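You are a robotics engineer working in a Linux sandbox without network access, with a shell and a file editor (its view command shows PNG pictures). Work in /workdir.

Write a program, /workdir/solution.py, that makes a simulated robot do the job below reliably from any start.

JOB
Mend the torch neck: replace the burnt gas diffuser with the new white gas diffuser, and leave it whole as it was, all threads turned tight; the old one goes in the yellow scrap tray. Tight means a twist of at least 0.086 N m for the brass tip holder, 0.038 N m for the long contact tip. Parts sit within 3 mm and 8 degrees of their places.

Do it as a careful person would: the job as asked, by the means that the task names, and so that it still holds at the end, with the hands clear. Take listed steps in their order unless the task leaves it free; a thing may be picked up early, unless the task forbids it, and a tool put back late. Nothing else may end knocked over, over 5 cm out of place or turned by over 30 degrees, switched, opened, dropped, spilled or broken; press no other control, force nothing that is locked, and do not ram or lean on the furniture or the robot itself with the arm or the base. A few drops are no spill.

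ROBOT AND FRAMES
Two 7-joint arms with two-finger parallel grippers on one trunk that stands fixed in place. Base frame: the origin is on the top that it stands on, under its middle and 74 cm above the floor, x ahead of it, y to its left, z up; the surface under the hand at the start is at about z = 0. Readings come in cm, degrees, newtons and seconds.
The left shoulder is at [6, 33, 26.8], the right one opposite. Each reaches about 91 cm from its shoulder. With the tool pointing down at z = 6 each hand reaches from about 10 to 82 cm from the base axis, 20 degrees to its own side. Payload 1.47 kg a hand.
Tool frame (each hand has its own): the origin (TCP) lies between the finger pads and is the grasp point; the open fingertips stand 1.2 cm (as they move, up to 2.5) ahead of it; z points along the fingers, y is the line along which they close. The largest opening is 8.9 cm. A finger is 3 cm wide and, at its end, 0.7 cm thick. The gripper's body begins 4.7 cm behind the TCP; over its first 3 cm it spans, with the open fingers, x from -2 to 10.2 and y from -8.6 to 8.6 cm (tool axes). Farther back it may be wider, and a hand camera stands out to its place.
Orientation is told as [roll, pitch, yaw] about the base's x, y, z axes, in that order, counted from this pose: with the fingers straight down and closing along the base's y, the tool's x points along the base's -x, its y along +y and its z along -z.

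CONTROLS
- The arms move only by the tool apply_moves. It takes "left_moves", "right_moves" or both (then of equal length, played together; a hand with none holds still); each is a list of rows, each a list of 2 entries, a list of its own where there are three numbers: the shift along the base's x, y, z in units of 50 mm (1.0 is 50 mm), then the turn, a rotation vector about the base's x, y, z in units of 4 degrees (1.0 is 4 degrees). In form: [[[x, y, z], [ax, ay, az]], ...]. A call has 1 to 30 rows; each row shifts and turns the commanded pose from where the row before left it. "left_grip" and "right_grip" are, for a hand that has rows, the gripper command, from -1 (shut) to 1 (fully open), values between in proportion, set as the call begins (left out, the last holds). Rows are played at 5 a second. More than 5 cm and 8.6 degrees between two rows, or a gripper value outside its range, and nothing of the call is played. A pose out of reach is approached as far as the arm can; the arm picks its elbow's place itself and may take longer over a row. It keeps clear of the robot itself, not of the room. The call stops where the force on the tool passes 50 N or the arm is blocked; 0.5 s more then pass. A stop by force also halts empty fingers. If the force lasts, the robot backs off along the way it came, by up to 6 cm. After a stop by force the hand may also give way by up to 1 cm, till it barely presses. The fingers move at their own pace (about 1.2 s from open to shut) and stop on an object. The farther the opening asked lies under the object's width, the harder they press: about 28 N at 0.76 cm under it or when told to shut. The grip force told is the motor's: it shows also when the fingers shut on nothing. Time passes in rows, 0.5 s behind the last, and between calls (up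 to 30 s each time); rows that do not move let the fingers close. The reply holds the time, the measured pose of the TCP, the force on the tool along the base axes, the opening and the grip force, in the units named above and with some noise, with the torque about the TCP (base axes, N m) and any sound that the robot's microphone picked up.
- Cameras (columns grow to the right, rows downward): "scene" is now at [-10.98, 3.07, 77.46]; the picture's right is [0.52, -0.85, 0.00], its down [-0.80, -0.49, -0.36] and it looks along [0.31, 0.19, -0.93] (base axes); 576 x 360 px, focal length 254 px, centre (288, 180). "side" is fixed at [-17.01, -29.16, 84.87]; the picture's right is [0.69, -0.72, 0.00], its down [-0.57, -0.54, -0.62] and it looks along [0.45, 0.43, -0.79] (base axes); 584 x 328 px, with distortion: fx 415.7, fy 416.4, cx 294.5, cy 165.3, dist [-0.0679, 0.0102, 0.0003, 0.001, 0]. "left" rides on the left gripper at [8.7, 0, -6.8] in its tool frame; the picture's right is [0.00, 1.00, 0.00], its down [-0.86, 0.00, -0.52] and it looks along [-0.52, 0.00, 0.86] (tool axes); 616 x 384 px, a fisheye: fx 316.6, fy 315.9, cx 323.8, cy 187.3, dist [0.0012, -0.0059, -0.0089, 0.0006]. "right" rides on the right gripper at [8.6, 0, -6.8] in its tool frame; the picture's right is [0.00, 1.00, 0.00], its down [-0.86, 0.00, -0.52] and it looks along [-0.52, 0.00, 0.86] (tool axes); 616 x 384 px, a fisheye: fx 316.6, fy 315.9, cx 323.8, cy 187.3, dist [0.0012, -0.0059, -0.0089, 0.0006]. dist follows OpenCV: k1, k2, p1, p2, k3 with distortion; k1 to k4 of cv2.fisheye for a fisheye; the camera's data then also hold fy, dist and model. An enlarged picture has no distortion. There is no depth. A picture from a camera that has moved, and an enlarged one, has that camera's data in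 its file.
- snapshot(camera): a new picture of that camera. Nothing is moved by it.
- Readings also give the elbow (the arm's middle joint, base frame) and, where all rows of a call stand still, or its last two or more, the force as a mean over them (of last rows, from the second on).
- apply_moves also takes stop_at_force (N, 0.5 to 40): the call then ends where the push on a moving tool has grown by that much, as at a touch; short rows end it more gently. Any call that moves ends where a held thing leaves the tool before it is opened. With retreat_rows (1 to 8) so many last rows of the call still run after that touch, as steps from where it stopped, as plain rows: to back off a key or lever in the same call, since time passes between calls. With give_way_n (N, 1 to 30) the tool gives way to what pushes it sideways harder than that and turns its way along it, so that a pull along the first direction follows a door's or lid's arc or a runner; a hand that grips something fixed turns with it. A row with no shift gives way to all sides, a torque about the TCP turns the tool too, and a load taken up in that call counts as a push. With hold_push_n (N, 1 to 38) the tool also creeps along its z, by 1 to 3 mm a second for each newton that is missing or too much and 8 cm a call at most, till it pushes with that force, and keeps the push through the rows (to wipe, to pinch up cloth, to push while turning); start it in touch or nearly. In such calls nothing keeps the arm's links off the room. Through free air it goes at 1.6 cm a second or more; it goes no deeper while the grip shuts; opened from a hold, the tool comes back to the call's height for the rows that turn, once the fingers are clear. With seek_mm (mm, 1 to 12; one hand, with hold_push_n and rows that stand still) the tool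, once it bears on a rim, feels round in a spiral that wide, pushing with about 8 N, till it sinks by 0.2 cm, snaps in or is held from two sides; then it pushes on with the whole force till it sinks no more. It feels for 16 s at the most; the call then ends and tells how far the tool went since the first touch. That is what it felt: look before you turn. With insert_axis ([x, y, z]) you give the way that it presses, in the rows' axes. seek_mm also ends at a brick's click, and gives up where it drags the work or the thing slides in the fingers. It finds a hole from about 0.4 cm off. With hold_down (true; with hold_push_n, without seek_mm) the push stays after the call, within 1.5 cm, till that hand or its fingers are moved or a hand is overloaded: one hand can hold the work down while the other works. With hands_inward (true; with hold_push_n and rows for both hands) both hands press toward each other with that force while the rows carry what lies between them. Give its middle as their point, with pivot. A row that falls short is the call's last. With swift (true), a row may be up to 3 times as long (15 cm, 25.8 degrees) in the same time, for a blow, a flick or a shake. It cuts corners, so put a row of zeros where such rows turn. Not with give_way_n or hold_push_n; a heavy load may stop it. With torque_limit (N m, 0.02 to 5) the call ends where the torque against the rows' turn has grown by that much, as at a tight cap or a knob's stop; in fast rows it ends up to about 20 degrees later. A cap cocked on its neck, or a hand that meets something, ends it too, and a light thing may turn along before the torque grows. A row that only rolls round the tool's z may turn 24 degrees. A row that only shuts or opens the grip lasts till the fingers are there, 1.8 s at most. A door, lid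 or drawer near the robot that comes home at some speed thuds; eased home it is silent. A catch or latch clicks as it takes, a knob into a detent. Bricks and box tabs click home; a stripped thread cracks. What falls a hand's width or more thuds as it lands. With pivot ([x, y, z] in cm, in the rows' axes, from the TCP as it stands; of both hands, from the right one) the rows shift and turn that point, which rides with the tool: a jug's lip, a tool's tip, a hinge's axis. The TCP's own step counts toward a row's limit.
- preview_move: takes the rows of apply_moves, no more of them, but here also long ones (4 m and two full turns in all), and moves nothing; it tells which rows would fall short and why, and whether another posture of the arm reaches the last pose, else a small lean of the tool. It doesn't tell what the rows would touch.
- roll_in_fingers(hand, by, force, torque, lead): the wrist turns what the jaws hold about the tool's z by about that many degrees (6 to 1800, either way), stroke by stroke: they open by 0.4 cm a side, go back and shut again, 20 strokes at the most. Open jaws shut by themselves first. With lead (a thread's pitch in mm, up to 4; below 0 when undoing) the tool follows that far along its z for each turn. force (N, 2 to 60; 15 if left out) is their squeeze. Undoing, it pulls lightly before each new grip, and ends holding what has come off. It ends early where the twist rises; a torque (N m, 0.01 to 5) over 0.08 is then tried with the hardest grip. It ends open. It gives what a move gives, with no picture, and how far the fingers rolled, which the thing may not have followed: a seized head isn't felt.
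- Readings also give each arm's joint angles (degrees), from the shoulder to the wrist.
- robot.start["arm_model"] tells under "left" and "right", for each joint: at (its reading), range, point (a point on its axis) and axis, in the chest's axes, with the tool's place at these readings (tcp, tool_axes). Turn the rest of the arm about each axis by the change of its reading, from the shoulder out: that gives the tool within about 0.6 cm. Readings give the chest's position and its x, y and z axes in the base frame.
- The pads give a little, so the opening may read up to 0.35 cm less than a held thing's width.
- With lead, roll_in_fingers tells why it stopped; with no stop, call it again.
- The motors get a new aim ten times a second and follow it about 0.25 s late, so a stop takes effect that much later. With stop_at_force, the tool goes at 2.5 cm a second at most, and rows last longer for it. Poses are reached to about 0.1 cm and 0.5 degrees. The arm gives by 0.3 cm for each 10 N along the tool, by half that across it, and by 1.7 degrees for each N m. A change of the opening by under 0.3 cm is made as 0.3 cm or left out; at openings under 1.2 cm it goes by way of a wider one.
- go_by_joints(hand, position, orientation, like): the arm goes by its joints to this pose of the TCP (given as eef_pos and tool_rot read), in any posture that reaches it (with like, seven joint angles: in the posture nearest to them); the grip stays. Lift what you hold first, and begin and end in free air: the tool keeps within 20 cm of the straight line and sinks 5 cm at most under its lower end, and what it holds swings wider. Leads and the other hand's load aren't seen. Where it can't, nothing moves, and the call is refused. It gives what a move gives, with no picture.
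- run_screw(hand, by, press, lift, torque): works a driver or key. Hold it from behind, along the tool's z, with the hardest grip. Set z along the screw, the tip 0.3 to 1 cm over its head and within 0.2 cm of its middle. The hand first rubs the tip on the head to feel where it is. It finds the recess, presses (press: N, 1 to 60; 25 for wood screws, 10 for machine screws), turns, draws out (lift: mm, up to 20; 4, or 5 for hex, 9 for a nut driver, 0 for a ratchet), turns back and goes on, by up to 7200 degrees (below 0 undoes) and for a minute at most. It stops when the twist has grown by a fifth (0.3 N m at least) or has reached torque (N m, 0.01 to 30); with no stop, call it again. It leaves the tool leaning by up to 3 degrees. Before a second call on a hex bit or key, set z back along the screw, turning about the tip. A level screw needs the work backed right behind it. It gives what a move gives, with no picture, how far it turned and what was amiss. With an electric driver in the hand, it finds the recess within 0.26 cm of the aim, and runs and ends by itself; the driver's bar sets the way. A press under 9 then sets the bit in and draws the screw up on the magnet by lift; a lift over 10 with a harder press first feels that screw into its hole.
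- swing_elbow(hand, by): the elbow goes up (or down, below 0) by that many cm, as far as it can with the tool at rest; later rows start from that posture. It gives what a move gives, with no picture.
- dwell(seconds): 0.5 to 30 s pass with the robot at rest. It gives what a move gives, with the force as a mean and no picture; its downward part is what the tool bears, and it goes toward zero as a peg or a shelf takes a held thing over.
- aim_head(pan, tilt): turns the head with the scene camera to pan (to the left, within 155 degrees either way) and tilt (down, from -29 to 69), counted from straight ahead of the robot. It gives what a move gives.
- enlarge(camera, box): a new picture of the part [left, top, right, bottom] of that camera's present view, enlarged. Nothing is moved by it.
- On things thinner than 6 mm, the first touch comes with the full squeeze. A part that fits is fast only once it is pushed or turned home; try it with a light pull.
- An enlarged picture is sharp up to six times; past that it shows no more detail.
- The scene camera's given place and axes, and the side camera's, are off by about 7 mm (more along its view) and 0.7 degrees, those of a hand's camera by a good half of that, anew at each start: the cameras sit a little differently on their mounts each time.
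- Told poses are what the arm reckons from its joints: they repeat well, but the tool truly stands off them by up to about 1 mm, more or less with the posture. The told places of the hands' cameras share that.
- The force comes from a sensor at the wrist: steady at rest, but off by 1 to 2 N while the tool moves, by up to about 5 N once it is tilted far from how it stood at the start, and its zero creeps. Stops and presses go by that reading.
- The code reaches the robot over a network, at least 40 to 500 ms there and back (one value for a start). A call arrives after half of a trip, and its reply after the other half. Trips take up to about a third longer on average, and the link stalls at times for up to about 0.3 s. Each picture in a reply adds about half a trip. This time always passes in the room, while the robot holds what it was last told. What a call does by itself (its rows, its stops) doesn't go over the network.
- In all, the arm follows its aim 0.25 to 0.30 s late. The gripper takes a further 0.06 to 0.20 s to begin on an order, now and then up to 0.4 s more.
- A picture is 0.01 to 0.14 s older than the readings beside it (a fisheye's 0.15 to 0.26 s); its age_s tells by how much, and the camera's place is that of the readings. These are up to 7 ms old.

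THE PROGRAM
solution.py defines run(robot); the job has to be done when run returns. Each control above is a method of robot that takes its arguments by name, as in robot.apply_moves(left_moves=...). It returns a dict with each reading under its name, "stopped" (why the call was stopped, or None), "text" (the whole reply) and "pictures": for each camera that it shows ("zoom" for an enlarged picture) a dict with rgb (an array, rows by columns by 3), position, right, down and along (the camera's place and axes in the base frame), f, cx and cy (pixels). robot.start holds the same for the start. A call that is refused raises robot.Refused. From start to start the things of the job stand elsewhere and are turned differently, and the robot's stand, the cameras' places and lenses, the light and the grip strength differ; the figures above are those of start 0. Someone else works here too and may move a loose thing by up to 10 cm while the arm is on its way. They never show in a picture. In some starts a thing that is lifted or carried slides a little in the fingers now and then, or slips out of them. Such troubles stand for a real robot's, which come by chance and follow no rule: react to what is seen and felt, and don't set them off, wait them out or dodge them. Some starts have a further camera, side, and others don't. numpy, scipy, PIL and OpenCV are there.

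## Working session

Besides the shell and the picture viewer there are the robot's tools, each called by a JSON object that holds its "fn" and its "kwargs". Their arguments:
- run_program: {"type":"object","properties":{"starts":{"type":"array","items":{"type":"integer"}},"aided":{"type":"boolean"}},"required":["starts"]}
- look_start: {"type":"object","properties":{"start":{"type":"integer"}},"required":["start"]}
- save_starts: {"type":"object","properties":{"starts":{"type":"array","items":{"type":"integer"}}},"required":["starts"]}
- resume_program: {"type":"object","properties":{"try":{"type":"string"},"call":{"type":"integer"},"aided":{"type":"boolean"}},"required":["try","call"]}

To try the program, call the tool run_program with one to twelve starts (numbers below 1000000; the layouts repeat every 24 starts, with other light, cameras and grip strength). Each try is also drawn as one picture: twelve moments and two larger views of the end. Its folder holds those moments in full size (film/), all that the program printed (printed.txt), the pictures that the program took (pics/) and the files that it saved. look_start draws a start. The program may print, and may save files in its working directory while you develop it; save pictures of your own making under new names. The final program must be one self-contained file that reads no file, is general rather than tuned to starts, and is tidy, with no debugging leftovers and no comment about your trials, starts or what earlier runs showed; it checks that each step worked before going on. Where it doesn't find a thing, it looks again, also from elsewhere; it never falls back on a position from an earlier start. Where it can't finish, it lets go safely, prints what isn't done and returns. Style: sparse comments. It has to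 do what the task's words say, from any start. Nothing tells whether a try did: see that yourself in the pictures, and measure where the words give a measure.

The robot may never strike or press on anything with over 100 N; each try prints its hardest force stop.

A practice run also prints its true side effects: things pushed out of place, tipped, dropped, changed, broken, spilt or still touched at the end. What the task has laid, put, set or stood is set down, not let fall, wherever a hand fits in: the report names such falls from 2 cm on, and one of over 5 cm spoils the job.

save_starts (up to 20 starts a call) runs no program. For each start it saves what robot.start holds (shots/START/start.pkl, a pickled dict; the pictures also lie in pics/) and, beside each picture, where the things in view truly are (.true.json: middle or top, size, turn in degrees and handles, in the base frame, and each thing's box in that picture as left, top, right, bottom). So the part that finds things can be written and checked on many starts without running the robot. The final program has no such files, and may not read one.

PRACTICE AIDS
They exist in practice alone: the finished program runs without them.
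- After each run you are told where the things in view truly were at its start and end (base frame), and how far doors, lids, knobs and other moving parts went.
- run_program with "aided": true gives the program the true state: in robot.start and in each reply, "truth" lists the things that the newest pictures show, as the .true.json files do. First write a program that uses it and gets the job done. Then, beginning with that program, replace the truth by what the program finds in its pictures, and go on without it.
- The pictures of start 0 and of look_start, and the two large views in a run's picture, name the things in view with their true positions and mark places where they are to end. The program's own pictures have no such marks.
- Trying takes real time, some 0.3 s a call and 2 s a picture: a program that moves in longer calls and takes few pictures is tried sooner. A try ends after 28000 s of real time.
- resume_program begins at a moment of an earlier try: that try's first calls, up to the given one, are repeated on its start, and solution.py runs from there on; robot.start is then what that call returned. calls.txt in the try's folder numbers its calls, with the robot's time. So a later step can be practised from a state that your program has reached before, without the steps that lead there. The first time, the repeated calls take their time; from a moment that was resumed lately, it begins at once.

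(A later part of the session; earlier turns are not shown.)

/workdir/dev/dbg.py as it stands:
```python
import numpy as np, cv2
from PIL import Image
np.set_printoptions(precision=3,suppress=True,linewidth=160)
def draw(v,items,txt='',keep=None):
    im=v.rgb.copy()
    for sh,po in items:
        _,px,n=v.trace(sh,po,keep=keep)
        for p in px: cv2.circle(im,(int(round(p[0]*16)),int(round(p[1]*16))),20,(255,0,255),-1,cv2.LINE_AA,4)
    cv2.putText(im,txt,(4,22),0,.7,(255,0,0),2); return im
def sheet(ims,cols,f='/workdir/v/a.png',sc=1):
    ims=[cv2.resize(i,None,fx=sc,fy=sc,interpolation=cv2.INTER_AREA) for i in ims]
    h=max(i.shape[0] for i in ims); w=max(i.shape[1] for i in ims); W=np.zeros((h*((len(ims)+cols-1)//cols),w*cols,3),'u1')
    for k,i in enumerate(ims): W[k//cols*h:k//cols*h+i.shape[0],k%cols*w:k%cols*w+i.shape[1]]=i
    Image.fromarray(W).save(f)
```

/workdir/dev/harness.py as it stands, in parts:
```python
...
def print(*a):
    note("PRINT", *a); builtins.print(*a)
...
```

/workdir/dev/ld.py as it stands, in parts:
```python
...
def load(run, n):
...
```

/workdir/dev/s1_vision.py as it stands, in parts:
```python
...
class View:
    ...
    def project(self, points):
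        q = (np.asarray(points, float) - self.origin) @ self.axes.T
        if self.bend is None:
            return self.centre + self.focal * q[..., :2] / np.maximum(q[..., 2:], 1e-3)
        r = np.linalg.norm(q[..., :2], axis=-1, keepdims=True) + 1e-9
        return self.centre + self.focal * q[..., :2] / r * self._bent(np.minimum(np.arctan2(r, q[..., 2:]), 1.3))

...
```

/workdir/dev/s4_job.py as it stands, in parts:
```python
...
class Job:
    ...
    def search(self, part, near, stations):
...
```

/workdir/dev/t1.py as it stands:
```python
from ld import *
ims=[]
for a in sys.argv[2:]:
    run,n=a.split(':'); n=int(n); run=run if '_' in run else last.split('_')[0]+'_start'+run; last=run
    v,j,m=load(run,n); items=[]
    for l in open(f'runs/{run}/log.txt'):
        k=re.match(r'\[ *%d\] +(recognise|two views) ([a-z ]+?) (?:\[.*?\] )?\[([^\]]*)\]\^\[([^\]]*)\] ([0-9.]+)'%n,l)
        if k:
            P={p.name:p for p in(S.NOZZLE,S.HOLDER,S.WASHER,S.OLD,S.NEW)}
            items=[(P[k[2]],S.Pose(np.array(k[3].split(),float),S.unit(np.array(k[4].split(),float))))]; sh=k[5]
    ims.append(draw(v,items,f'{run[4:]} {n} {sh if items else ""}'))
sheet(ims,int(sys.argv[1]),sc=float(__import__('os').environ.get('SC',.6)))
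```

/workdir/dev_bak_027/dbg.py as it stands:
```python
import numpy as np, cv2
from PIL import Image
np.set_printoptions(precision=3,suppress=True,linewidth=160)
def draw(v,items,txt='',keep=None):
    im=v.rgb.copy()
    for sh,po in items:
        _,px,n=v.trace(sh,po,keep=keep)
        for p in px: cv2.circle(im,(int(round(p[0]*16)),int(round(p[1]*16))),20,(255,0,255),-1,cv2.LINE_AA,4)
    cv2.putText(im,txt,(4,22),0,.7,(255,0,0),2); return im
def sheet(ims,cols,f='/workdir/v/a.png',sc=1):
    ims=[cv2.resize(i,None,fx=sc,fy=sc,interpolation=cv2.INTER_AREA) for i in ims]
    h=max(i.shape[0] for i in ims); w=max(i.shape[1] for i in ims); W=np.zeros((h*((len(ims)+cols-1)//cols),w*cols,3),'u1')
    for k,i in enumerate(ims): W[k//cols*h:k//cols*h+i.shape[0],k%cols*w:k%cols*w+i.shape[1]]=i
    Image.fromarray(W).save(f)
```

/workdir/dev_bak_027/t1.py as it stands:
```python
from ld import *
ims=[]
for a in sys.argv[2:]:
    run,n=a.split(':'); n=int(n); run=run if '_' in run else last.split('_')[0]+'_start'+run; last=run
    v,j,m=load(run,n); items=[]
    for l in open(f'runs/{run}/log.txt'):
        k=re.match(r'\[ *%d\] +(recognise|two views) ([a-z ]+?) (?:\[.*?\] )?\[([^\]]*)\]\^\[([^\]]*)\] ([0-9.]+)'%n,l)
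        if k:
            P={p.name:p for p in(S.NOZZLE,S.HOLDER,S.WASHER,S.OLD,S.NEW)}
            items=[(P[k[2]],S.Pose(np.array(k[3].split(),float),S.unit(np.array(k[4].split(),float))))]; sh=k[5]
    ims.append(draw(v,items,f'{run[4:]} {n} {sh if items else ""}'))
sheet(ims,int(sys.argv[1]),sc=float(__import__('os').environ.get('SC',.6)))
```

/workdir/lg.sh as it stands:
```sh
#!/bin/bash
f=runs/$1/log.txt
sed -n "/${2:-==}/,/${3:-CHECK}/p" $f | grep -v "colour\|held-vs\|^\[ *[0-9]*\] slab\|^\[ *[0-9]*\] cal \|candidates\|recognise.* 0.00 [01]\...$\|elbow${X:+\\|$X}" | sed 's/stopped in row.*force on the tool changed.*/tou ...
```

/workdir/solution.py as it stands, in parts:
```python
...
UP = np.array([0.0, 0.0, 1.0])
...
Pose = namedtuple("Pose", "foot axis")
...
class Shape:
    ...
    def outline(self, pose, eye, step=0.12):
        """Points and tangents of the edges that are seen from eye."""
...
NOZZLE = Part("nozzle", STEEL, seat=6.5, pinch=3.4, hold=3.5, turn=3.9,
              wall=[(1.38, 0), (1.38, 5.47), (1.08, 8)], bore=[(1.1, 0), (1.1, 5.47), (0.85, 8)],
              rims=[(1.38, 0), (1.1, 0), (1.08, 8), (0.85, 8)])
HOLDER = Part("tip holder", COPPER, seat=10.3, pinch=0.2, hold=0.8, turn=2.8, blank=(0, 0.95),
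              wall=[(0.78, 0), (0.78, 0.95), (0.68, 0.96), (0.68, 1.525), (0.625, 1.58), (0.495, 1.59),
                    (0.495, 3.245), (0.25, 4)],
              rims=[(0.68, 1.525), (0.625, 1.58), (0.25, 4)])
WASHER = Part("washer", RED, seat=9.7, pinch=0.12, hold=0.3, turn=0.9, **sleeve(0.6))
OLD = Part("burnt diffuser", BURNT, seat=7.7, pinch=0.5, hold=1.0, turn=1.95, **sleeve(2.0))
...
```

{"fn": "run_program", "kwargs": {"starts": [34,35,38,39,40,42,43,45,46,47], "aided": true}}

```text
start 34: the program ran to its end; ended at 883 s after 407 calls; force stops 0; side effects: none; picture: runs/035_start34/film.png
truly, at the start (base frame, cm): white gas diffuser middle [25.6, 7.6, 1.9], turned -86.0 degrees; long contact tip middle [24.5, -7.0, 12.9], turned -90.0 degrees; push-on nozzle middle [24.5, -7.0, 10.5], turned -90.0 degrees; scrap tray top [22.3, -27.5, 0.4], turned -80.0 degrees; leaflet middle [48.3, -9.4, 12.8], turned -94.0 degrees; spares board middle [25.6, 7.6, 0.9], turned -86.0 degrees; torch neck stand middle [24.5, -7.0, 5.6], turned -90.0 degrees; yellow scrap tray middle [22.3, -27.5, 1.4], turned -80.0 degrees; contact tip box middle [53.5, 25.0, 1.4], turned -90.0 degrees; gas nozzle box middle [61.5, 25.0, 1.8], turned -90.0 degrees
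truly, at the end (base frame, cm): white gas diffuser middle [24.6, -7.0, 8.7], turned 54.0 degrees; long contact tip middle [24.5, -7.0, 12.9], turned -43.0 degrees; push-on nozzle middle [24.5, -6.9, 10.5], turned -91.0 degrees; burnt gas diffuser middle [24.6, -26.9, 1.4], turned 123.0 degrees; scrap tray top [22.3, -27.5, 0.4], turned -80.0 degrees; torch neck stand middle [24.5, -7.0, 5.6], turned -90.0 degrees; yellow scrap tray middle [22.3, -27.5, 1.4], turned -80.0 degrees; leaflet middle [48.3, -9.4, 12.8], turned -94.0 degrees; blanket weight middle [32.4, 63.5, 2.3], turned -90.0 degrees; blanket weight middle [25.1, 64.3, 2.3], turned -90.0 degrees; spares board middle [25.6, 7.5, 0.9], turned -86.0 degrees; blanket weight middle [17.9, 63.5, 2.3], turned -90.0 degrees; weight rack middle [21.5, 72.5, 0.9], turned -90.0 degrees; blanket weight middle [10.6, 64.3, 2.3], turned -90.0 degrees; orange spatter blanket middle [24.5, 43.9, 2.3], its own corners [[22.6, 45.0, 0.1], [19.7, 30.6, 2.7], [24.0, 42.9, 6.7], [31.9, 59.5, 0.6]], 24% lying open
Trying again: the new diffuser slipped out of the fingers.
Trying again: the new diffuser slipped out of the fingers.
Done: the new diffuser is in the neck and the burnt one in the tray.
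CHECK ok [2.3 0.6 0. ] t 882.5 pics 76 drops 2

start 35: the program ran to its end; ended at 868 s after 482 calls; force stops 0; side effects: none; picture: runs/035_start35/film.png
truly, at the start (base frame, cm): white gas diffuser middle [28.5, 7.9, 1.9], turned -94.0 degrees; long contact tip middle [24.5, -7.0, 12.9], turned -90.0 degrees; push-on nozzle middle [24.5, -7.0, 10.5], turned -90.0 degrees; scrap tray top [24.2, -24.6, 0.4], turned -108.0 degrees; leaflet middle [50.2, -4.1, 12.8], turned -86.0 degrees; yellow scrap tray middle [24.2, -24.6, 1.4], turned -108.0 degrees; spares board middle [28.5, 7.9, 0.9], turned -94.0 degrees; torch neck stand middle [24.5, -7.0, 5.6], turned -90.0 degrees; contact tip box middle [53.5, 25.0, 1.4], turned -90.0 degrees
truly, at the end (base frame, cm): white gas diffuser middle [24.6, -7.0, 8.7], turned -81.0 degrees; long contact tip middle [24.5, -7.0, 12.9], turned -114.0 degrees; push-on nozzle middle [24.5, -7.0, 10.5], turned -91.0 degrees; burnt gas diffuser middle [26.1, -24.0, 1.4], turned -138.0 degrees; scrap tray top [24.2, -24.6, 0.4], turned -108.0 degrees; torch neck stand middle [24.5, -7.0, 5.6], turned -90.0 degrees; yellow scrap tray middle [24.2, -24.6, 1.4], turned -108.0 degrees; leaflet middle [50.2, -4.1, 12.8], turned -86.0 degrees; blanket weight middle [32.4, 63.5, 2.3], turned -90.0 degrees; blanket weight middle [25.1, 64.3, 2.3], turned -90.0 degrees; spares board middle [28.5, 7.9, 0.9], turned -94.0 degrees; blanket weight middle [17.9, 63.5, 2.3], turned -90.0 degrees; weight rack middle [21.5, 72.5, 0.9], turned -90.0 degrees; blanket weight middle [10.6, 64.3, 2.3], turned -90.0 degrees; orange spatter blanket middle [24.5, 43.9, 2.3], its own corners [[22.6, 45.0, 0.1],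 [19.7, 30.6, 2.7], [24.0, 42.9, 6.7], [31.9, 59.5, 0.6]], 24% lying open
Trying again: the nozzle slipped out of the fingers.
Trying again: the nozzle slipped out of the fingers.
Trying again: the burnt diffuser slipped out of the fingers.
Done: the new diffuser is in the neck and the burnt one in the tray.
CHECK ok [1.9 0.6 0. ] t 867.6 pics 85 drops 2

start 38: the program ran to its end; ended at 890 s after 467 calls; force stops 0; side effects: none; picture: runs/035_start38/film.png
truly, at the start (base frame, cm): white gas diffuser middle [24.9, 17.1, 1.9], turned -66.0 degrees; long contact tip middle [24.5, -2.0, 12.9], turned -90.0 degrees; push-on nozzle middle [24.5, -2.0, 10.5], turned -90.0 degrees; scrap tray top [25.6, -24.8, 0.4], turned -88.0 degrees; leaflet middle [46.9, 0.0, 12.8], turned -99.0 degrees; yellow scrap tray middle [25.6, -24.8, 1.4], turned -88.0 degrees; spares board middle [24.9, 17.1, 0.9], turned -66.0 degrees; torch neck stand middle [24.5, -2.0, 5.6], turned -90.0 degrees; contact tip box middle [53.5, 30.0, 1.4], turned -90.0 degrees
truly, at the end (base frame, cm): white gas diffuser middle [24.5, -1.9, 8.7], turned 74.0 degrees; long contact tip middle [24.5, -2.0, 12.9], turned -51.0 degrees; push-on nozzle middle [24.5, -2.0, 10.5], turned 154.0 degrees; burnt gas diffuser middle [26.4, -24.6, 1.4], turned -146.0 degrees; scrap tray top [25.6, -24.8, 0.4], turned -88.0 degrees; torch neck stand middle [24.5, -2.0, 5.6], turned -90.0 degrees; leaflet middle [46.9, 0.0, 12.8], turned -99.0 degrees; yellow scrap tray middle [25.6, -24.8, 1.4], turned -88.0 degrees; blanket weight middle [32.3, 68.5, 2.3], turned -90.0 degrees; blanket weight middle [25.1, 69.3, 2.3], turned -90.0 degrees; blanket weight middle [17.8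, 68.5, 2.3], turned -90.0 degrees; spares board middle [24.9, 17.1, 0.9], turned -66.0 degrees; weight rack middle [21.5, 77.5, 0.9], turned -90.0 degrees; orange spatter blanket middle [24.5, 48.9, 2.3], its own corners [[22.6, 50.0, 0.1], [19.7, 35.6, 2.7], [24.0, 47.9, 6.7], [31.9, 64.5, 0.6]], 24% lying open; blanket weight middle [10.6, 69.3, 2.3], turned -90.0 degrees
Trying again: the new diffuser slipped out of the fingers.
Trying again: the nozzle slipped out of the fingers.
Done: the new diffuser is in the neck and the burnt one in the tray.
CHECK ok [0.8 0.2 0. ] t 889.4 pics 79 drops 2

start 39: the program ran to its end; ended at 796 s after 403 calls; force stops 0; side effects: none; picture: runs/035_start39/film.png
truly, at the start (base frame, cm): white gas diffuser middle [23.4, 16.0, 1.9], turned -115.0 degrees; long contact tip middle [24.5, -2.0, 12.9], turned -90.0 degrees; push-on nozzle middle [24.5, -2.0, 10.5], turned -90.0 degrees; scrap tray top [23.3, -20.2, 0.4], turned -87.0 degrees; leaflet middle [49.8, -4.6, 12.8], turned -73.0 degrees; spares board middle [23.4, 16.0, 0.9], turned -115.0 degrees; yellow scrap tray middle [23.3, -20.2, 1.4], turned -87.0 degrees; torch neck stand middle [24.5, -2.0, 5.6], turned -90.0 degrees
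truly, at the end (base frame, cm): white gas diffuser middle [24.5, -2.0, 8.7], turned -107.0 degrees; long contact tip middle [24.5, -2.0, 12.9], turned -15.0 degrees; push-on nozzle middle [24.5, -2.0, 10.5], turned -88.0 degrees; burnt gas diffuser middle [23.9, -20.1, 1.4], turned -132.0 degrees; scrap tray top [23.3, -20.2, 0.4], turned -87.0 degrees; torch neck stand middle [24.5, -2.0, 5.6], turned -90.0 degrees; yellow scrap tray middle [23.3, -20.2, 1.4], turned -87.0 degrees; leaflet middle [49.8, -4.6, 12.8], turned -73.0 degrees; blanket weight middle [32.3, 68.5, 2.3], turned -90.0 degrees; blanket weight middle [25.1, 69.3, 2.3], turned -90.0 degrees; blanket weight middle [17.8, 68.5, 2.3], turned -90.0 degrees; spares board middle [23.4, 16.0, 0.9], turned -115.0 degrees; weight rack middle [21.5, 77.5, 0.9], turned -90.0 degrees; orange spatter blanket middle [24.5, 48.9, 2.3], its own corners [[22.6, 50.0, 0.1], [19.7, 35.6, 2.7], [24.0, 47.9, 6.7], [31.9, 64.5, 0.6]], 24% lying open; blanket weight middle [10.6, 69.3, 2.3], turned -90.0 degrees
Trying again: the tip holder slipped out of the fingers.
Trying again: the washer slipped out of the fingers.
Done: the new diffuser is in the neck and the burnt one in the tray.
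CHECK ok [0.6 0.1 0. ] t 795.5 pics 65 drops 2

start 40: the program ran to its end; ended at 889 s after 418 calls; force stops 0; side effects: none; picture: runs/035_start40/film.png
truly, at the start (base frame, cm): white gas diffuser middle [26.1, 15.2, 1.9], turned -111.0 degrees; long contact tip middle [24.5, -2.0, 12.9], turned -90.0 degrees; push-on nozzle middle [24.5, -2.0, 10.5], turned -90.0 degrees; scrap tray top [23.0, -16.2, 0.4], turned -93.0 degrees; leaflet middle [48.9, -1.9, 12.8], turned -94.0 degrees; yellow scrap tray middle [23.0, -16.2, 1.4], turned -93.0 degrees; spares board middle [26.1, 15.2, 0.9], turned -111.0 degrees; torch neck stand middle [24.5, -2.0, 5.6], turned -90.0 degrees
truly, at the end (base frame, cm): white gas diffuser middle [24.6, -2.0, 8.7], turned -100.0 degrees; long contact tip middle [24.5, -2.0, 12.9], turned -176.0 degrees; push-on nozzle middle [24.5, -2.0, 10.5], turned -87.0 degrees; burnt gas diffuser middle [23.2, -16.3, 1.4], turned -119.0 degrees; scrap tray top [23.0, -16.2, 0.4], turned -93.0 degrees; torch neck stand middle [24.5, -2.0, 5.6], turned -90.0 degrees; yellow scrap tray middle [23.0, -16.2, 1.4], turned -93.0 degrees; leaflet middle [48.9, -1.9, 12.8], turned -94.0 degrees; blanket weight middle [32.3, 68.5, 2.3], turned -90.0 degrees; blanket weight middle [25.1, 69.3, 2.3], turned -90.0 degrees; spares board middle [26.1, 15.2, 0.9], turned -111.0 degrees; blanket weight middle [17.8, 68.5, 2.3], turned -90.0 degrees; weight rack middle [21.5, 77.5, 0.9], turned -90.0 degrees; orange spatter blanket middle [24.5, 48.9, 2.3], its own corners [[22.6, 50.0, 0.1], [19.7, 35.6, 2.7], [24.0, 47.9, 6.7], [31.9, 64.5, 0.6]], 24% lying open; blanket weight middle [10.6, 69.3, 2.3], turned -90.0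 degrees
Trying again: the tip holder slipped out of the fingers.
Trying again: the burnt diffuser slipped out of the fingers.
Done: the new diffuser is in the neck and the burnt one in the tray.
CHECK ok [ 0.2 -0.1  0. ] t 887.8 pics 71 drops 2

start 42: the program ran to its end; ended at 785 s after 422 calls; force stops 0; side effects: none; picture: runs/035_start42/film.png
truly, at the start (base frame, cm): white gas diffuser middle [22.3, 15.4, 1.9], turned -63.0 degrees; long contact tip middle [24.5, -2.0, 12.9], turned -90.0 degrees; push-on nozzle middle [24.5, -2.0, 10.5], turned -90.0 degrees; scrap tray top [23.6, -20.6, 0.4], turned -114.0 degrees; leaflet middle [44.1, 2.9, 12.8], turned -90.0 degrees; yellow scrap tray middle [23.6, -20.6, 1.4], turned -114.0 degrees; torch neck stand middle [24.5, -2.0, 5.6], turned -90.0 degrees; spares board middle [22.3, 15.4, 0.9], turned -63.0 degrees
truly, at the end (base frame, cm): white gas diffuser middle [24.5, -2.0, 8.7], turned -55.0 degrees; long contact tip middle [24.5, -2.0, 12.9], turned -53.0 degrees; push-on nozzle middle [24.5, -2.0, 10.5], turned -86.0 degrees; burnt gas diffuser middle [21.4, -19.3, 1.4], turned -135.0 degrees; scrap tray top [23.6, -20.6, 0.4], turned -114.0 degrees; torch neck stand middle [24.5, -2.0, 5.6], turned -90.0 degrees; yellow scrap tray middle [23.6, -20.6, 1.4], turned -114.0 degrees; leaflet middle [44.1, 2.9, 12.8], turned -90.0 degrees; blanket weight middle [32.4, 68.5, 2.3], turned -90.0 degrees; blanket weight middle [25.1, 69.3, 2.3], turned -90.0 degrees; spares board middle [22.3, 15.4, 0.9], turned -63.0 degrees; blanket weight middle [17.9, 68.5, 2.3], turned -90.0 degrees; weight rack middle [21.5, 77.5, 0.9], turned -90.0 degrees; orange spatter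 blanket middle [24.5, 48.9, 2.3], its own corners [[22.6, 50.0, 0.1], [19.7, 35.6, 2.7], [24.0, 47.9, 6.7], [31.9, 64.5, 0.6]], 24% lying open; blanket weight middle [10.6, 69.3, 2.3], turned -90.0 degrees
Trying again: the washer slipped out of the fingers.
Trying again: the washer slipped out of the fingers.
Done: the new diffuser is in the neck and the burnt one in the tray.
CHECK ok [-2.2  1.3  0. ] t 785.1 pics 74 drops 2

start 43: the program ran to its end; ended at 429 s after 274 calls; force stops 0; side effects: none; picture: runs/035_start43/film.png
truly, at the start (base frame, cm): white gas diffuser middle [25.1, 13.6, 1.9], turned -95.0 degrees; long contact tip middle [24.5, -2.0, 12.9], turned -90.0 degrees; push-on nozzle middle [24.5, -2.0, 10.5], turned -90.0 degrees; scrap tray top [24.0, -21.7, 0.4], turned -52.0 degrees; leaflet middle [47.8, -6.7, 12.8], turned -83.0 degrees; spares board middle [25.1, 13.6, 0.9], turned -95.0 degrees; yellow scrap tray middle [24.0, -21.7, 1.4], turned -52.0 degrees; torch neck stand middle [24.5, -2.0, 5.6], turned -90.0 degrees; contact tip box middle [53.5, 30.0, 1.4], turned -90.0 degrees
truly, at the end (base frame, cm): white gas diffuser middle [25.1, 13.6, 1.9], turned -95.0 degrees; red insulating washer middle [24.5, -2.0, 10.0], turned -90.0 degrees; brass tip holder middle [23.9, -5.7, 2.8], turned -3.0 degrees; long contact tip middle [23.9, -5.7, 4.6], turned -3.0 degrees; push-on nozzle middle [36.9, -41.0, 4.0], turned -180.0 degrees; burnt gas diffuser middle [24.5, -2.0, 8.7], turned -90.0 degrees; scrap tray top [24.0, -21.7, 0.4], turned -52.0 degrees; torch neck stand middle [24.5, -2.0, 5.6], turned -90.0 degrees; leaflet middle [47.8, -6.7, 12.8], turned -83.0 degrees; yellow scrap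 tray middle [24.0, -21.7, 1.4], turned -52.0 degrees; blanket weight middle [32.4, 68.5, 2.3], turned -90.0 degrees; blanket weight middle [25.1, 69.3, 2.3], turned -90.0 degrees; spares board middle [25.1, 13.6, 0.9], turned -95.0 degrees; blanket weight middle [17.9, 68.5, 2.3], turned -90.0 degrees; weight rack middle [21.5, 77.5, 0.9], turned -90.0 degrees; orange spatter blanket middle [24.5, 48.9, 2.3], its own corners [[22.6, 50.0, 0.1], [19.7, 35.6, 2.7], [24.0, 47.9, 6.7], [31.9, 64.5, 0.6]], 24% lying open
Trying again: the tip holder slipped out of the fingers.
Stopped: cannot find the tip holder. Not done: unscrew the tip holder; lift off the washer; put the burnt diffuser in the tray; fit the new diffuser; fit the washer; screw the tip holder tight; turn the contact tip tight; push on the nozzle; see that the burnt diffuser is still in the tray.
CHECK [('push-on nozzle', [12.4, -39.0, -6.5], 0), ('brass tip holder', [-0.6, -3.7, -8.3], 0), ('long contact tip', [-0.6, -3.7, -8.2], 0), ('white gas diffuser', [0.6, 15.6, -6.8], 0)] [ 0.5 19.7  7.3] t 429.0 pics 67 drops 1

start 45: the program ran to its end; ended at 1016 s after 558 calls; force stops 0; side effects: none; picture: runs/035_start45/film.png
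truly, at the start (base frame, cm): white gas diffuser middle [28.4, 26.5, 1.9], turned -95.0 degrees; long contact tip middle [24.5, 8.0, 12.9], turned -90.0 degrees; push-on nozzle middle [24.5, 8.0, 10.5], turned -90.0 degrees; scrap tray top [24.0, -11.4, 0.4], turned -75.0 degrees; leaflet middle [49.3, 9.0, 12.8], turned -95.0 degrees; spares board middle [28.4, 26.5, 0.9], turned -95.0 degrees; torch neck stand middle [24.5, 8.0, 5.6], turned -90.0 degrees; yellow scrap tray middle [24.0, -11.4, 1.4], turned -75.0 degrees
truly, at the end (base frame, cm): white gas diffuser middle [24.6, 8.0, 8.7], turned 130.0 degrees; long contact tip middle [24.5, 8.0, 12.9], turned -145.0 degrees; push-on nozzle middle [24.5, 8.0, 10.5], turned -89.0 degrees; burnt gas diffuser middle [24.0, -11.6, 1.4], turned -58.0 degrees; scrap tray top [24.0, -11.3, 0.4], turned -75.0 degrees; torch neck stand middle [24.5, 8.0, 5.6], turned -90.0 degrees; yellow scrap tray middle [24.0, -11.3, 1.4], turned -75.0 degrees; leaflet middle [49.3, 9.0, 12.8], turned -95.0 degrees; orange spatter blanket middle [24.5, 58.9, 2.3], its own corners [[22.6, 60.0, 0.1], [19.7, 45.6, 2.7], [24.0, 57.9, 6.7], [31.9, 74.5, 0.6]], 24% lying open; blanket weight middle [32.4, 78.5, 2.3], turned -90.0 degrees; blanket weight middle [25.1, 79.3, 2.3], turned -90.0 degrees; spares board middle [28.4, 26.5, 0.9], turned -95.0 degrees; blanket weight middle [17.9, 78.5, 2.3], turned -90.0 degrees
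Trying again: the burnt diffuser slipped out of the fingers.
Trying again: the new diffuser slipped out of the fingers.
Done: the new diffuser is in the neck and the burnt one in the tray.
CHECK ok [ 0.  -0.3  0. ] t 1015.3 pics 102 drops 2

start 46: the program ran to its end; ended at 770 s after 354 calls; force stops 0; side effects: none; picture: runs/035_start46/film.png
truly, at the start (base frame, cm): white gas diffuser middle [26.8, 11.9, 1.9], turned -93.0 degrees; long contact tip middle [24.5, -7.0, 12.9], turned -90.0 degrees; push-on nozzle middle [24.5, -7.0, 10.5], turned -90.0 degrees; scrap tray top [23.6, -28.3, 0.4], turned -82.0 degrees; leaflet middle [49.3, -11.7, 12.8], turned -96.0 degrees; spares board middle [26.8, 11.9, 0.9], turned -93.0 degrees; torch neck stand middle [24.5, -7.0, 5.6], turned -90.0 degrees; yellow scrap tray middle [23.6, -28.3, 1.4], turned -82.0 degrees; contact tip box middle [53.5, 25.0, 1.4], turned -90.0 degrees; gas nozzle box middle [61.5, 25.0, 1.8], turned -90.0 degrees
truly, at the end (base frame, cm): white gas diffuser middle [24.5, -6.9, 8.7], turned -84.0 degrees; brass tip holder middle [24.5, -7.0, 11.1], turned -14.0 degrees; long contact tip middle [24.5, -7.0, 12.9], turned -14.0 degrees; push-on nozzle middle [24.5, -7.0, 10.5], turned -90.0 degrees; burnt gas diffuser middle [25.9, -27.7, 1.4], turned 75.0 degrees; scrap tray top [23.6, -28.3, 0.4], turned -82.0 degrees; torch neck stand middle [24.5, -7.0, 5.6], turned -90.0 degrees; yellow scrap tray middle [23.6, -28.3, 1.4], turned -82.0 degrees; leaflet middle [49.3, -11.7, 12.8], turned -96.0 degrees; blanket weight middle [32.4, 63.5, 2.3], turned -90.0 degrees; blanket weight middle [25.1, 64.3, 2.3], turned -90.0 degrees; blanket weight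 middle [17.9, 63.5, 2.3], turned -90.0 degrees; weight rack middle [21.5, 72.5, 0.9], turned -90.0 degrees; spares board middle [26.8, 11.9, 0.9], turned -93.0 degrees; blanket weight middle [10.6, 64.3, 2.3], turned -90.0 degrees; orange spatter blanket middle [24.5, 43.9, 2.3], its own corners [[22.6, 45.0, 0.1], [19.7, 30.6, 2.7], [24.0, 42.9, 6.7], [31.9, 59.5, 0.6]], 24% lying open
Trying again: the burnt diffuser slipped out of the fingers.
Done: the new diffuser is in the neck and the burnt one in the tray.
CHECK ok [2.3 0.6 0. ] t 769.6 pics 64 drops 1

start 47: the program ran to its end; ended at 791 s after 397 calls; force stops 0; side effects: none; picture: runs/035_start47/film.png
truly, at the start (base frame, cm): white gas diffuser middle [17.0, 22.5, 1.9], turned -84.0 degrees; long contact tip middle [19.5, 8.0, 12.9], turned -90.0 degrees; push-on nozzle middle [19.5, 8.0, 10.5], turned -90.0 degrees; scrap tray top [18.6, -13.7, 0.4], turned -78.0 degrees; leaflet middle [42.9, 7.1, 12.8], turned -106.0 degrees; contact tip box middle [48.5, 40.0, 1.4], turned -90.0 degrees; gas nozzle box middle [56.5, 40.0, 1.8], turned -90.0 degrees; drive roller box middle [64.5, 40.0, 1.6], turned -90.0 degrees; torch neck stand middle [19.5, 8.0, 5.6], turned -90.0 degrees; spares board middle [17.0, 22.5, 0.9], turned -84.0 degrees; yellow scrap tray middle [18.6, -13.7, 1.4], turned -78.0 degrees
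truly, at the end (base frame, cm): white gas diffuser middle [19.5, 8.0, 8.7], turned -72.0 degrees; long contact tip middle [19.5, 8.0, 12.9], turned -91.0 degrees; push-on nozzle middle [19.5, 8.0, 10.5], turned -90.0 degrees; burnt gas diffuser middle [18.7, -13.9, 1.4], turned -125.0 degrees; scrap tray top [18.7, -13.6, 0.4], turned -78.0 degrees; leaflet middle [42.9, 7.1, 12.8], turned -106.0 degrees; torch neck stand middle [19.5, 8.0, 5.6], turned -90.0 degrees; yellow scrap tray middle [18.7, -13.6, 1.4], turned -78.0 degrees; spares board middle [17.0, 22.5, 0.9], turned -84.0 degrees; blanket weight middle [27.4, 78.5, 2.3], turned -90.0 degrees; orange spatter blanket middle [19.5, 58.9, 2.3], its own corners [[17.6, 60.0, 0.1], [14.7, 45.6, 2.7], [19.0, 57.9, 6.7], [26.9, 74.5, 0.6]], 24% lying open; blanket weight middle [20.1, 79.3, 2.3], turned -90.0 degrees; red blanket tray middle [53.0, 75.0, 1.5], turned -90.0 degrees; blanket weight middle [12.9, 78.5, 2.3], turned -90.0 degrees
Trying again: the washer slipped out of the fingers.
Trying again: the washer slipped out of the fingers.
Done: the new diffuser is in the neck and the burnt one in the tray.
CHECK ok [ 0.  -0.3  0. ] t 790.1 pics 67 drops 2
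```

```bash
cd /workdir && X="no way" W=150 ./lg.sh 035_start43 "INJECTED" "PRINT Stopped" | head -40; grep -n "candidates" runs/035_start43/log.txt | head -4 | cut -c1-200; cat dev/t7.py
```

```text
[17] INJECTED DROP tip holder [23.89, -7.86, 18.06] 0.00
[17] PRINT Trying again: the tip holder slipped out of the fingers.
[17] search tip holder [23.879 -7.878 15.259]
[19] recognise tip holder [26.652 -1.112 1.] [26.29 -1.24 1.41]^[-0.05 -0.02 1.] 0.66 0.62
[22] recognise tip holder [20.089 50.087 1.] [22.33 48.44 1.08]^[-0.38 0.91 -0.15] 0.54 1.00
[26] recognise tip holder [24.462 0.828 1.] [23.75 -0.88 6.11]^[0.25 0.8 -0.54] 0.50 0.96
[27] recognise tip holder [24.444 8.642 1.] [24.49 3.75 4.86]^[-0. 0.04 -1.] 0.52 0.75
[28] recognise tip holder [23.963 -4.569 1.] [24.03 -5.36 1.55]^[-0.01 0. 1.] 0.81 0.75
[29] inspect tip holder [24.034 -5.364 1.552] 0.00 0.38
[29] recognise tip holder [24.007 -5.358 3.552] [23.94 -5.63 3.57]^[0.35 -0.77 -0.53] 0.57 1.00
[30] recognise tip holder [24.649 -7.172 2.515] [24.82 -5.15 4.86]^[-0.69 -0.49 -0.53] 0.61 0.75
[30] two views tip holder [23.99 -5.37 6.5]^[0.02 -0.12 -0.99] 0.45
[32] recognise tip holder [24.254 0.726 5.026] [23.33 -2.94 4.03]^[0.4 -0.59 -0.69] 0.34 0.88
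[34] recognise tip holder [25.418 -3.738 1.] [25.15 -2.91 6.26]^[0.23 -0.78 -0.58] 0.79 0.92
[35] recognise tip holder [25.613 -4.47 5.1] [23.42 -5.71 3.79]^[0.74 -0.14 -0.66] 0.60 0.67
[36] recognise tip holder [24.893 -5.985 2.462] [23.6 -5.96 3.07]^[-0.6 -0.63 -0.48] 0.53 0.92
[36] two views tip holder [23.36 -5.62 3.83]^[0.74 -0.16 -0.65] 0.22
[38] recognise tip holder [17.911 -19.503 1.] [21.4 -24.33 5.32]^[-0.61 0.48 -0.63] 0.52 0.92
[40] search tip holder [23.879 -7.878 15.259]
[42] recognise tip holder [24.884 -1.596 1.] [26.3 -1.24 1.43]^[-0.05 -0.02 1.] 0.67 0.62
[45] recognise tip holder [19.897 49.927 1.] [23.22 46.9 1.88]^[-0.49 0.83 -0.27] 0.54 1.00
[48] recognise tip holder [22.237 48.552 1.336] [21.57 50.66 0.84]^[0.78 -0.63 0.06] 0.41 1.00
[50] recognise tip holder [24.396 1.026 1.] [24.4 3.15 5.58]^[0.01 0. -1.] 0.54 0.75
[51] recognise tip holder [24.379 8.554 1.] [24.39 3.72 4.85]^[0. 0.04 -1.] 0.44 0.75
[52] recognise tip holder [23.906 -4.371 1.] [24.03 -5.35 1.53]^[-0.01 0. 1.] 0.80 0.67
[53] inspect tip holder [24.033 -5.355 1.529] 0.00 0.42
[53] recognise tip holder [24.008 -5.346 3.529] [23.6 -5.08 4.44]^[0.37 -0.76 -0.54] 0.57 0.96
[54] recognise tip holder [24.334 -6.598 3.362] [24.28 -5.73 3.63]^[-0.66 -0.53 -0.54] 0.57 0.92
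[54] two views tip holder [24.03 -5.45 6.37]^[-0. -0.14 -0.99] 0.35
[58] recognise tip holder [25.276 -3.842 1.] [24.93 -3.04 6.34]^[0.3 -0.75 -0.59] 0.78 0.92
[59] recognise tip holder [25.517 -4.543 5.15] [23.41 -5.84 3.61]^[0.77 -0.11 -0.63] 0.58 0.75
[60] recognise tip holder [24.94 -6.05 2.347] [23.31 -4.99 4.68]^[0.59 -0.48 -0.65] 0.60 0.71
[60] two views tip holder [23.49 -5.8 3.59]^[0.75 -0.12 -0.65] 0.32
[63] recognise tip holder [57.619 -71.854 1.] [55.83 -70.8 1.86]^[0.61 -0.73 -0.29] 0.44 1.00
[65] recognise tip holder [57.061 -72.266 1.283] [60.23 -74.21 1.08]^[-0.38 0.92 -0.02] 0.20 1.00
[66] on neck tip holder None None 0 None
[66] PRINT Stopped: cannot find the tip holder. Not done: unscrew the tip holder; lift off the washer; put the burnt diffuser in the tray; fit the new
42:[ 18]  candidates [(0.46, [26.7, -1.1]), (0.09, [36.0, 54.5]), (0.07, [30.6, -24.3]), (0.07, [20.1, 50.1]), (0.04, [40.7, -47.6]), (0.03, [36.3, -39.5]), (0.03, [53.7, -48.7]), (0.02, [52.7, 34.9])
81:[ 25]  candidates [(0.51, [24.5, 0.8]), (0.39, [24.4, 8.6]), (0.32, [24.0, -4.6]), (0.05, [39.4, -44.6])]
93:[ 33]  candidates [(0.59, [25.4, -3.7]), (0.03, [40.1, -50.6])]
100:[ 37]  candidates [(0.12, [17.9, -19.5]), (0.06, [37.5, -41.0])]
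from ld import *
import cv2,os
ims=[]
for a in sys.argv[2:]:
    run,n=a.split(':'); n=int(n); run=run if '_' in run else last.split('_')[0]+'_start'+run; last=run
    v,j,m=load(run,n); im=v.rgb.copy()
    for k,t in m['truth'].items():
        p=v.project(np.array(t[0])); cv2.circle(im,tuple(np.int32(p).tolist()),16,(255,0,255),1); cv2.putText(im,k[:3],tuple(np.int32(p+14).tolist()),0,.4,(255,0,255),1)
    cv2.putText(im,f'{run[4:]} {n}',(4,22),0,.7,(255,0,0),2); ims.append(im)
sheet(ims,int(sys.argv[1]),sc=float(os.environ.get('SC',1)))
```

```bash
cd /workdir && SC=.45 python3 dev/t1.py 4 035_start43:19 43:28 43:29 43:30 43:34 43:35 43:36 43:38
```

```text
(no output)
```

View /workdir/v/a.png

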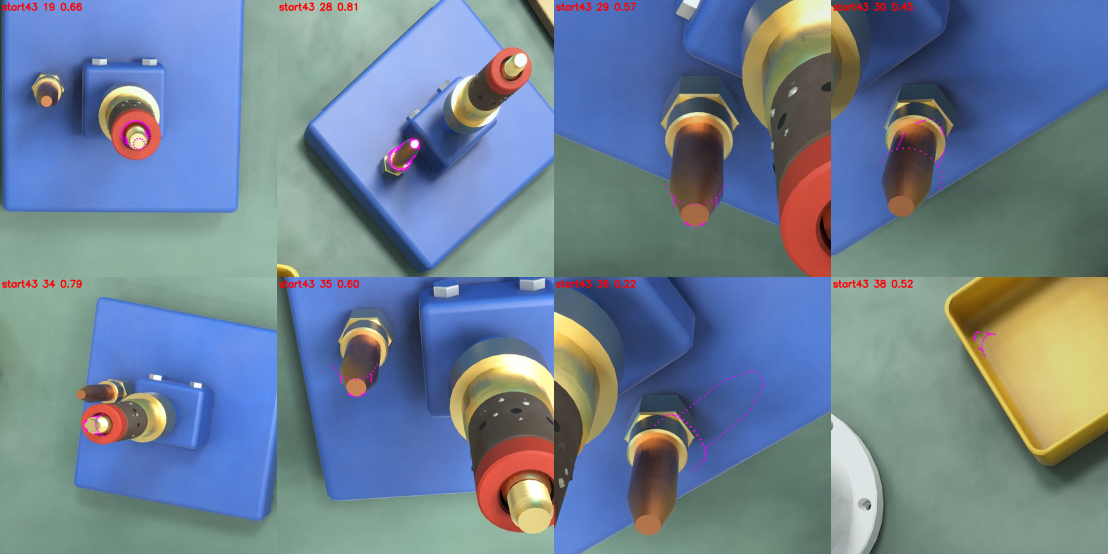

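```bash
cd /workdir && grep -h "found\|FOUND" runs/03*/log.txt | python3 -c "
import sys,re
s=set()
for l in sys.stdin:
    k=re.search(r'(?:found|WRONG) ([a-z ]+) \[(.*?)\].*tilt (\d+)',l); c=eval(k[2])
    if 1.9<c[2]<6.4 and not (k[1]=='nozzle' and abs(c[2]-4)<.1): s.add((k[1],tuple(c),k[3]))
for x in sorted(s): print(x)
" | head -40; python3 - <<'E'
import sys; sys.path.insert(0,'dev')
from ld import *
import cv2
ims=[]
for n in (19,28,34):
    v,j,m=load('035_start43',n); im=v.rgb.copy(); c=np.array([24.5,-2,0])+(m['neck']-[24.5,-2,0])
    for half,z,col in((6,0,(255,0,0)),(6,2,(255,255,0)),(2.0,4.0,(255,0,255))):
        P=np.array([[half*a,half*b,z] for a,b in((1,1),(1,-1),(-1,-1),(-1,1))])+c
        cv2.polylines(im,[np.int32(v.project(P)*16)],True,col,1,cv2.LINE_AA,4)
    ims.append(im)
sheet(ims,3,sc=.7)
E
```

```text
Traceback (most recent call last):
  File "<string>", line 5, in <module>
    k=re.search(r'(?:found|WRONG) ([a-z ]+) \[(.*?)\].*tilt (\d+)',l); c=eval(k[2])
                                                                              ~^^^
TypeError: 'NoneType' object is not subscriptable
```

View /workdir/v/a.png

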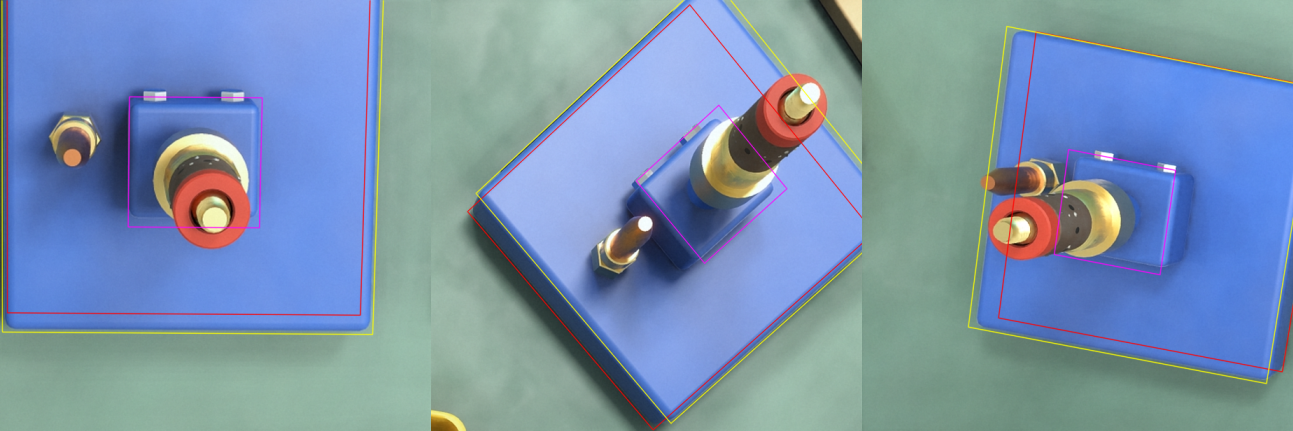

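```bash
cd /workdir && grep -h "\] *found\|FOUND WR" runs/03*/log.txt | python3 -c "
import sys,re
s=set()
for l in sys.stdin:
    k=re.search(r'(?:found|WRONG) ([a-z ]+) \[(.*?)\].*tilt (\d+)',l); c=eval(k[2])
    if 1.9<c[2]<6.4 and not (k[1]=='nozzle' and abs(c[2]-4)<.1): s.add((k[1],tuple(c),k[3]))
for x in sorted(s): print(x)
" | head -30; python3 - <<'E'
import sys; sys.path.insert(0,'dev')
from ld import *
from solution import *
for part in (NOZZLE,HOLDER,WASHER,OLD):
    print(part.name,[len(part.outline(Pose(np.zeros(3),UP),part.length/2*UP+14*np.array([np.sin(a),0,np.cos(a)])+[1e-3,0,0])[0]) for a in np.radians(range(0,181,15))])
E
```

```text
('burnt diffuser', (19.6, -4.6, 3.0), '0')
('burnt diffuser', (22.6, 3.2, 3.0), '90')
('burnt diffuser', (24.2, -7.8, 3.0), '0')
('new diffuser', (21.1, 4.2, 3.0), '0')
('new diffuser', (29.4, 0.6, 3.0), '0')
('nozzle', (20.1, 18.8, 2.3), '89')
('nozzle', (25.6, -9.8, 2.7), '69')
('nozzle', (27.5, -7.7, 6.0), '0')
('nozzle', (27.6, -5.9, 6.0), '0')
('nozzle', (28.6, 2.5, 6.0), '0')
('nozzle', (29.7, 6.9, 3.4), '90')
('nozzle', (30.2, -16.0, 3.2), '59')
('tip holder', (29.5, -5.3, 2.9), '107')
('washer', (27.6, 0.6, 3.0), '90')
nozzle [157, 269, 269, 269, 271, 218, 204, 215, 290, 288, 288, 281, 173]
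tip holder [80, 97, 111, 111, 111, 109, 97, 89, 81, 69, 50, 9, 0]
washer [153, 171, 171, 167, 155, 149, 116, 149, 155, 167, 171, 171, 153]
burnt diffuser [153, 191, 187, 179, 171, 167, 136, 167, 171, 179, 187, 191, 153]
```

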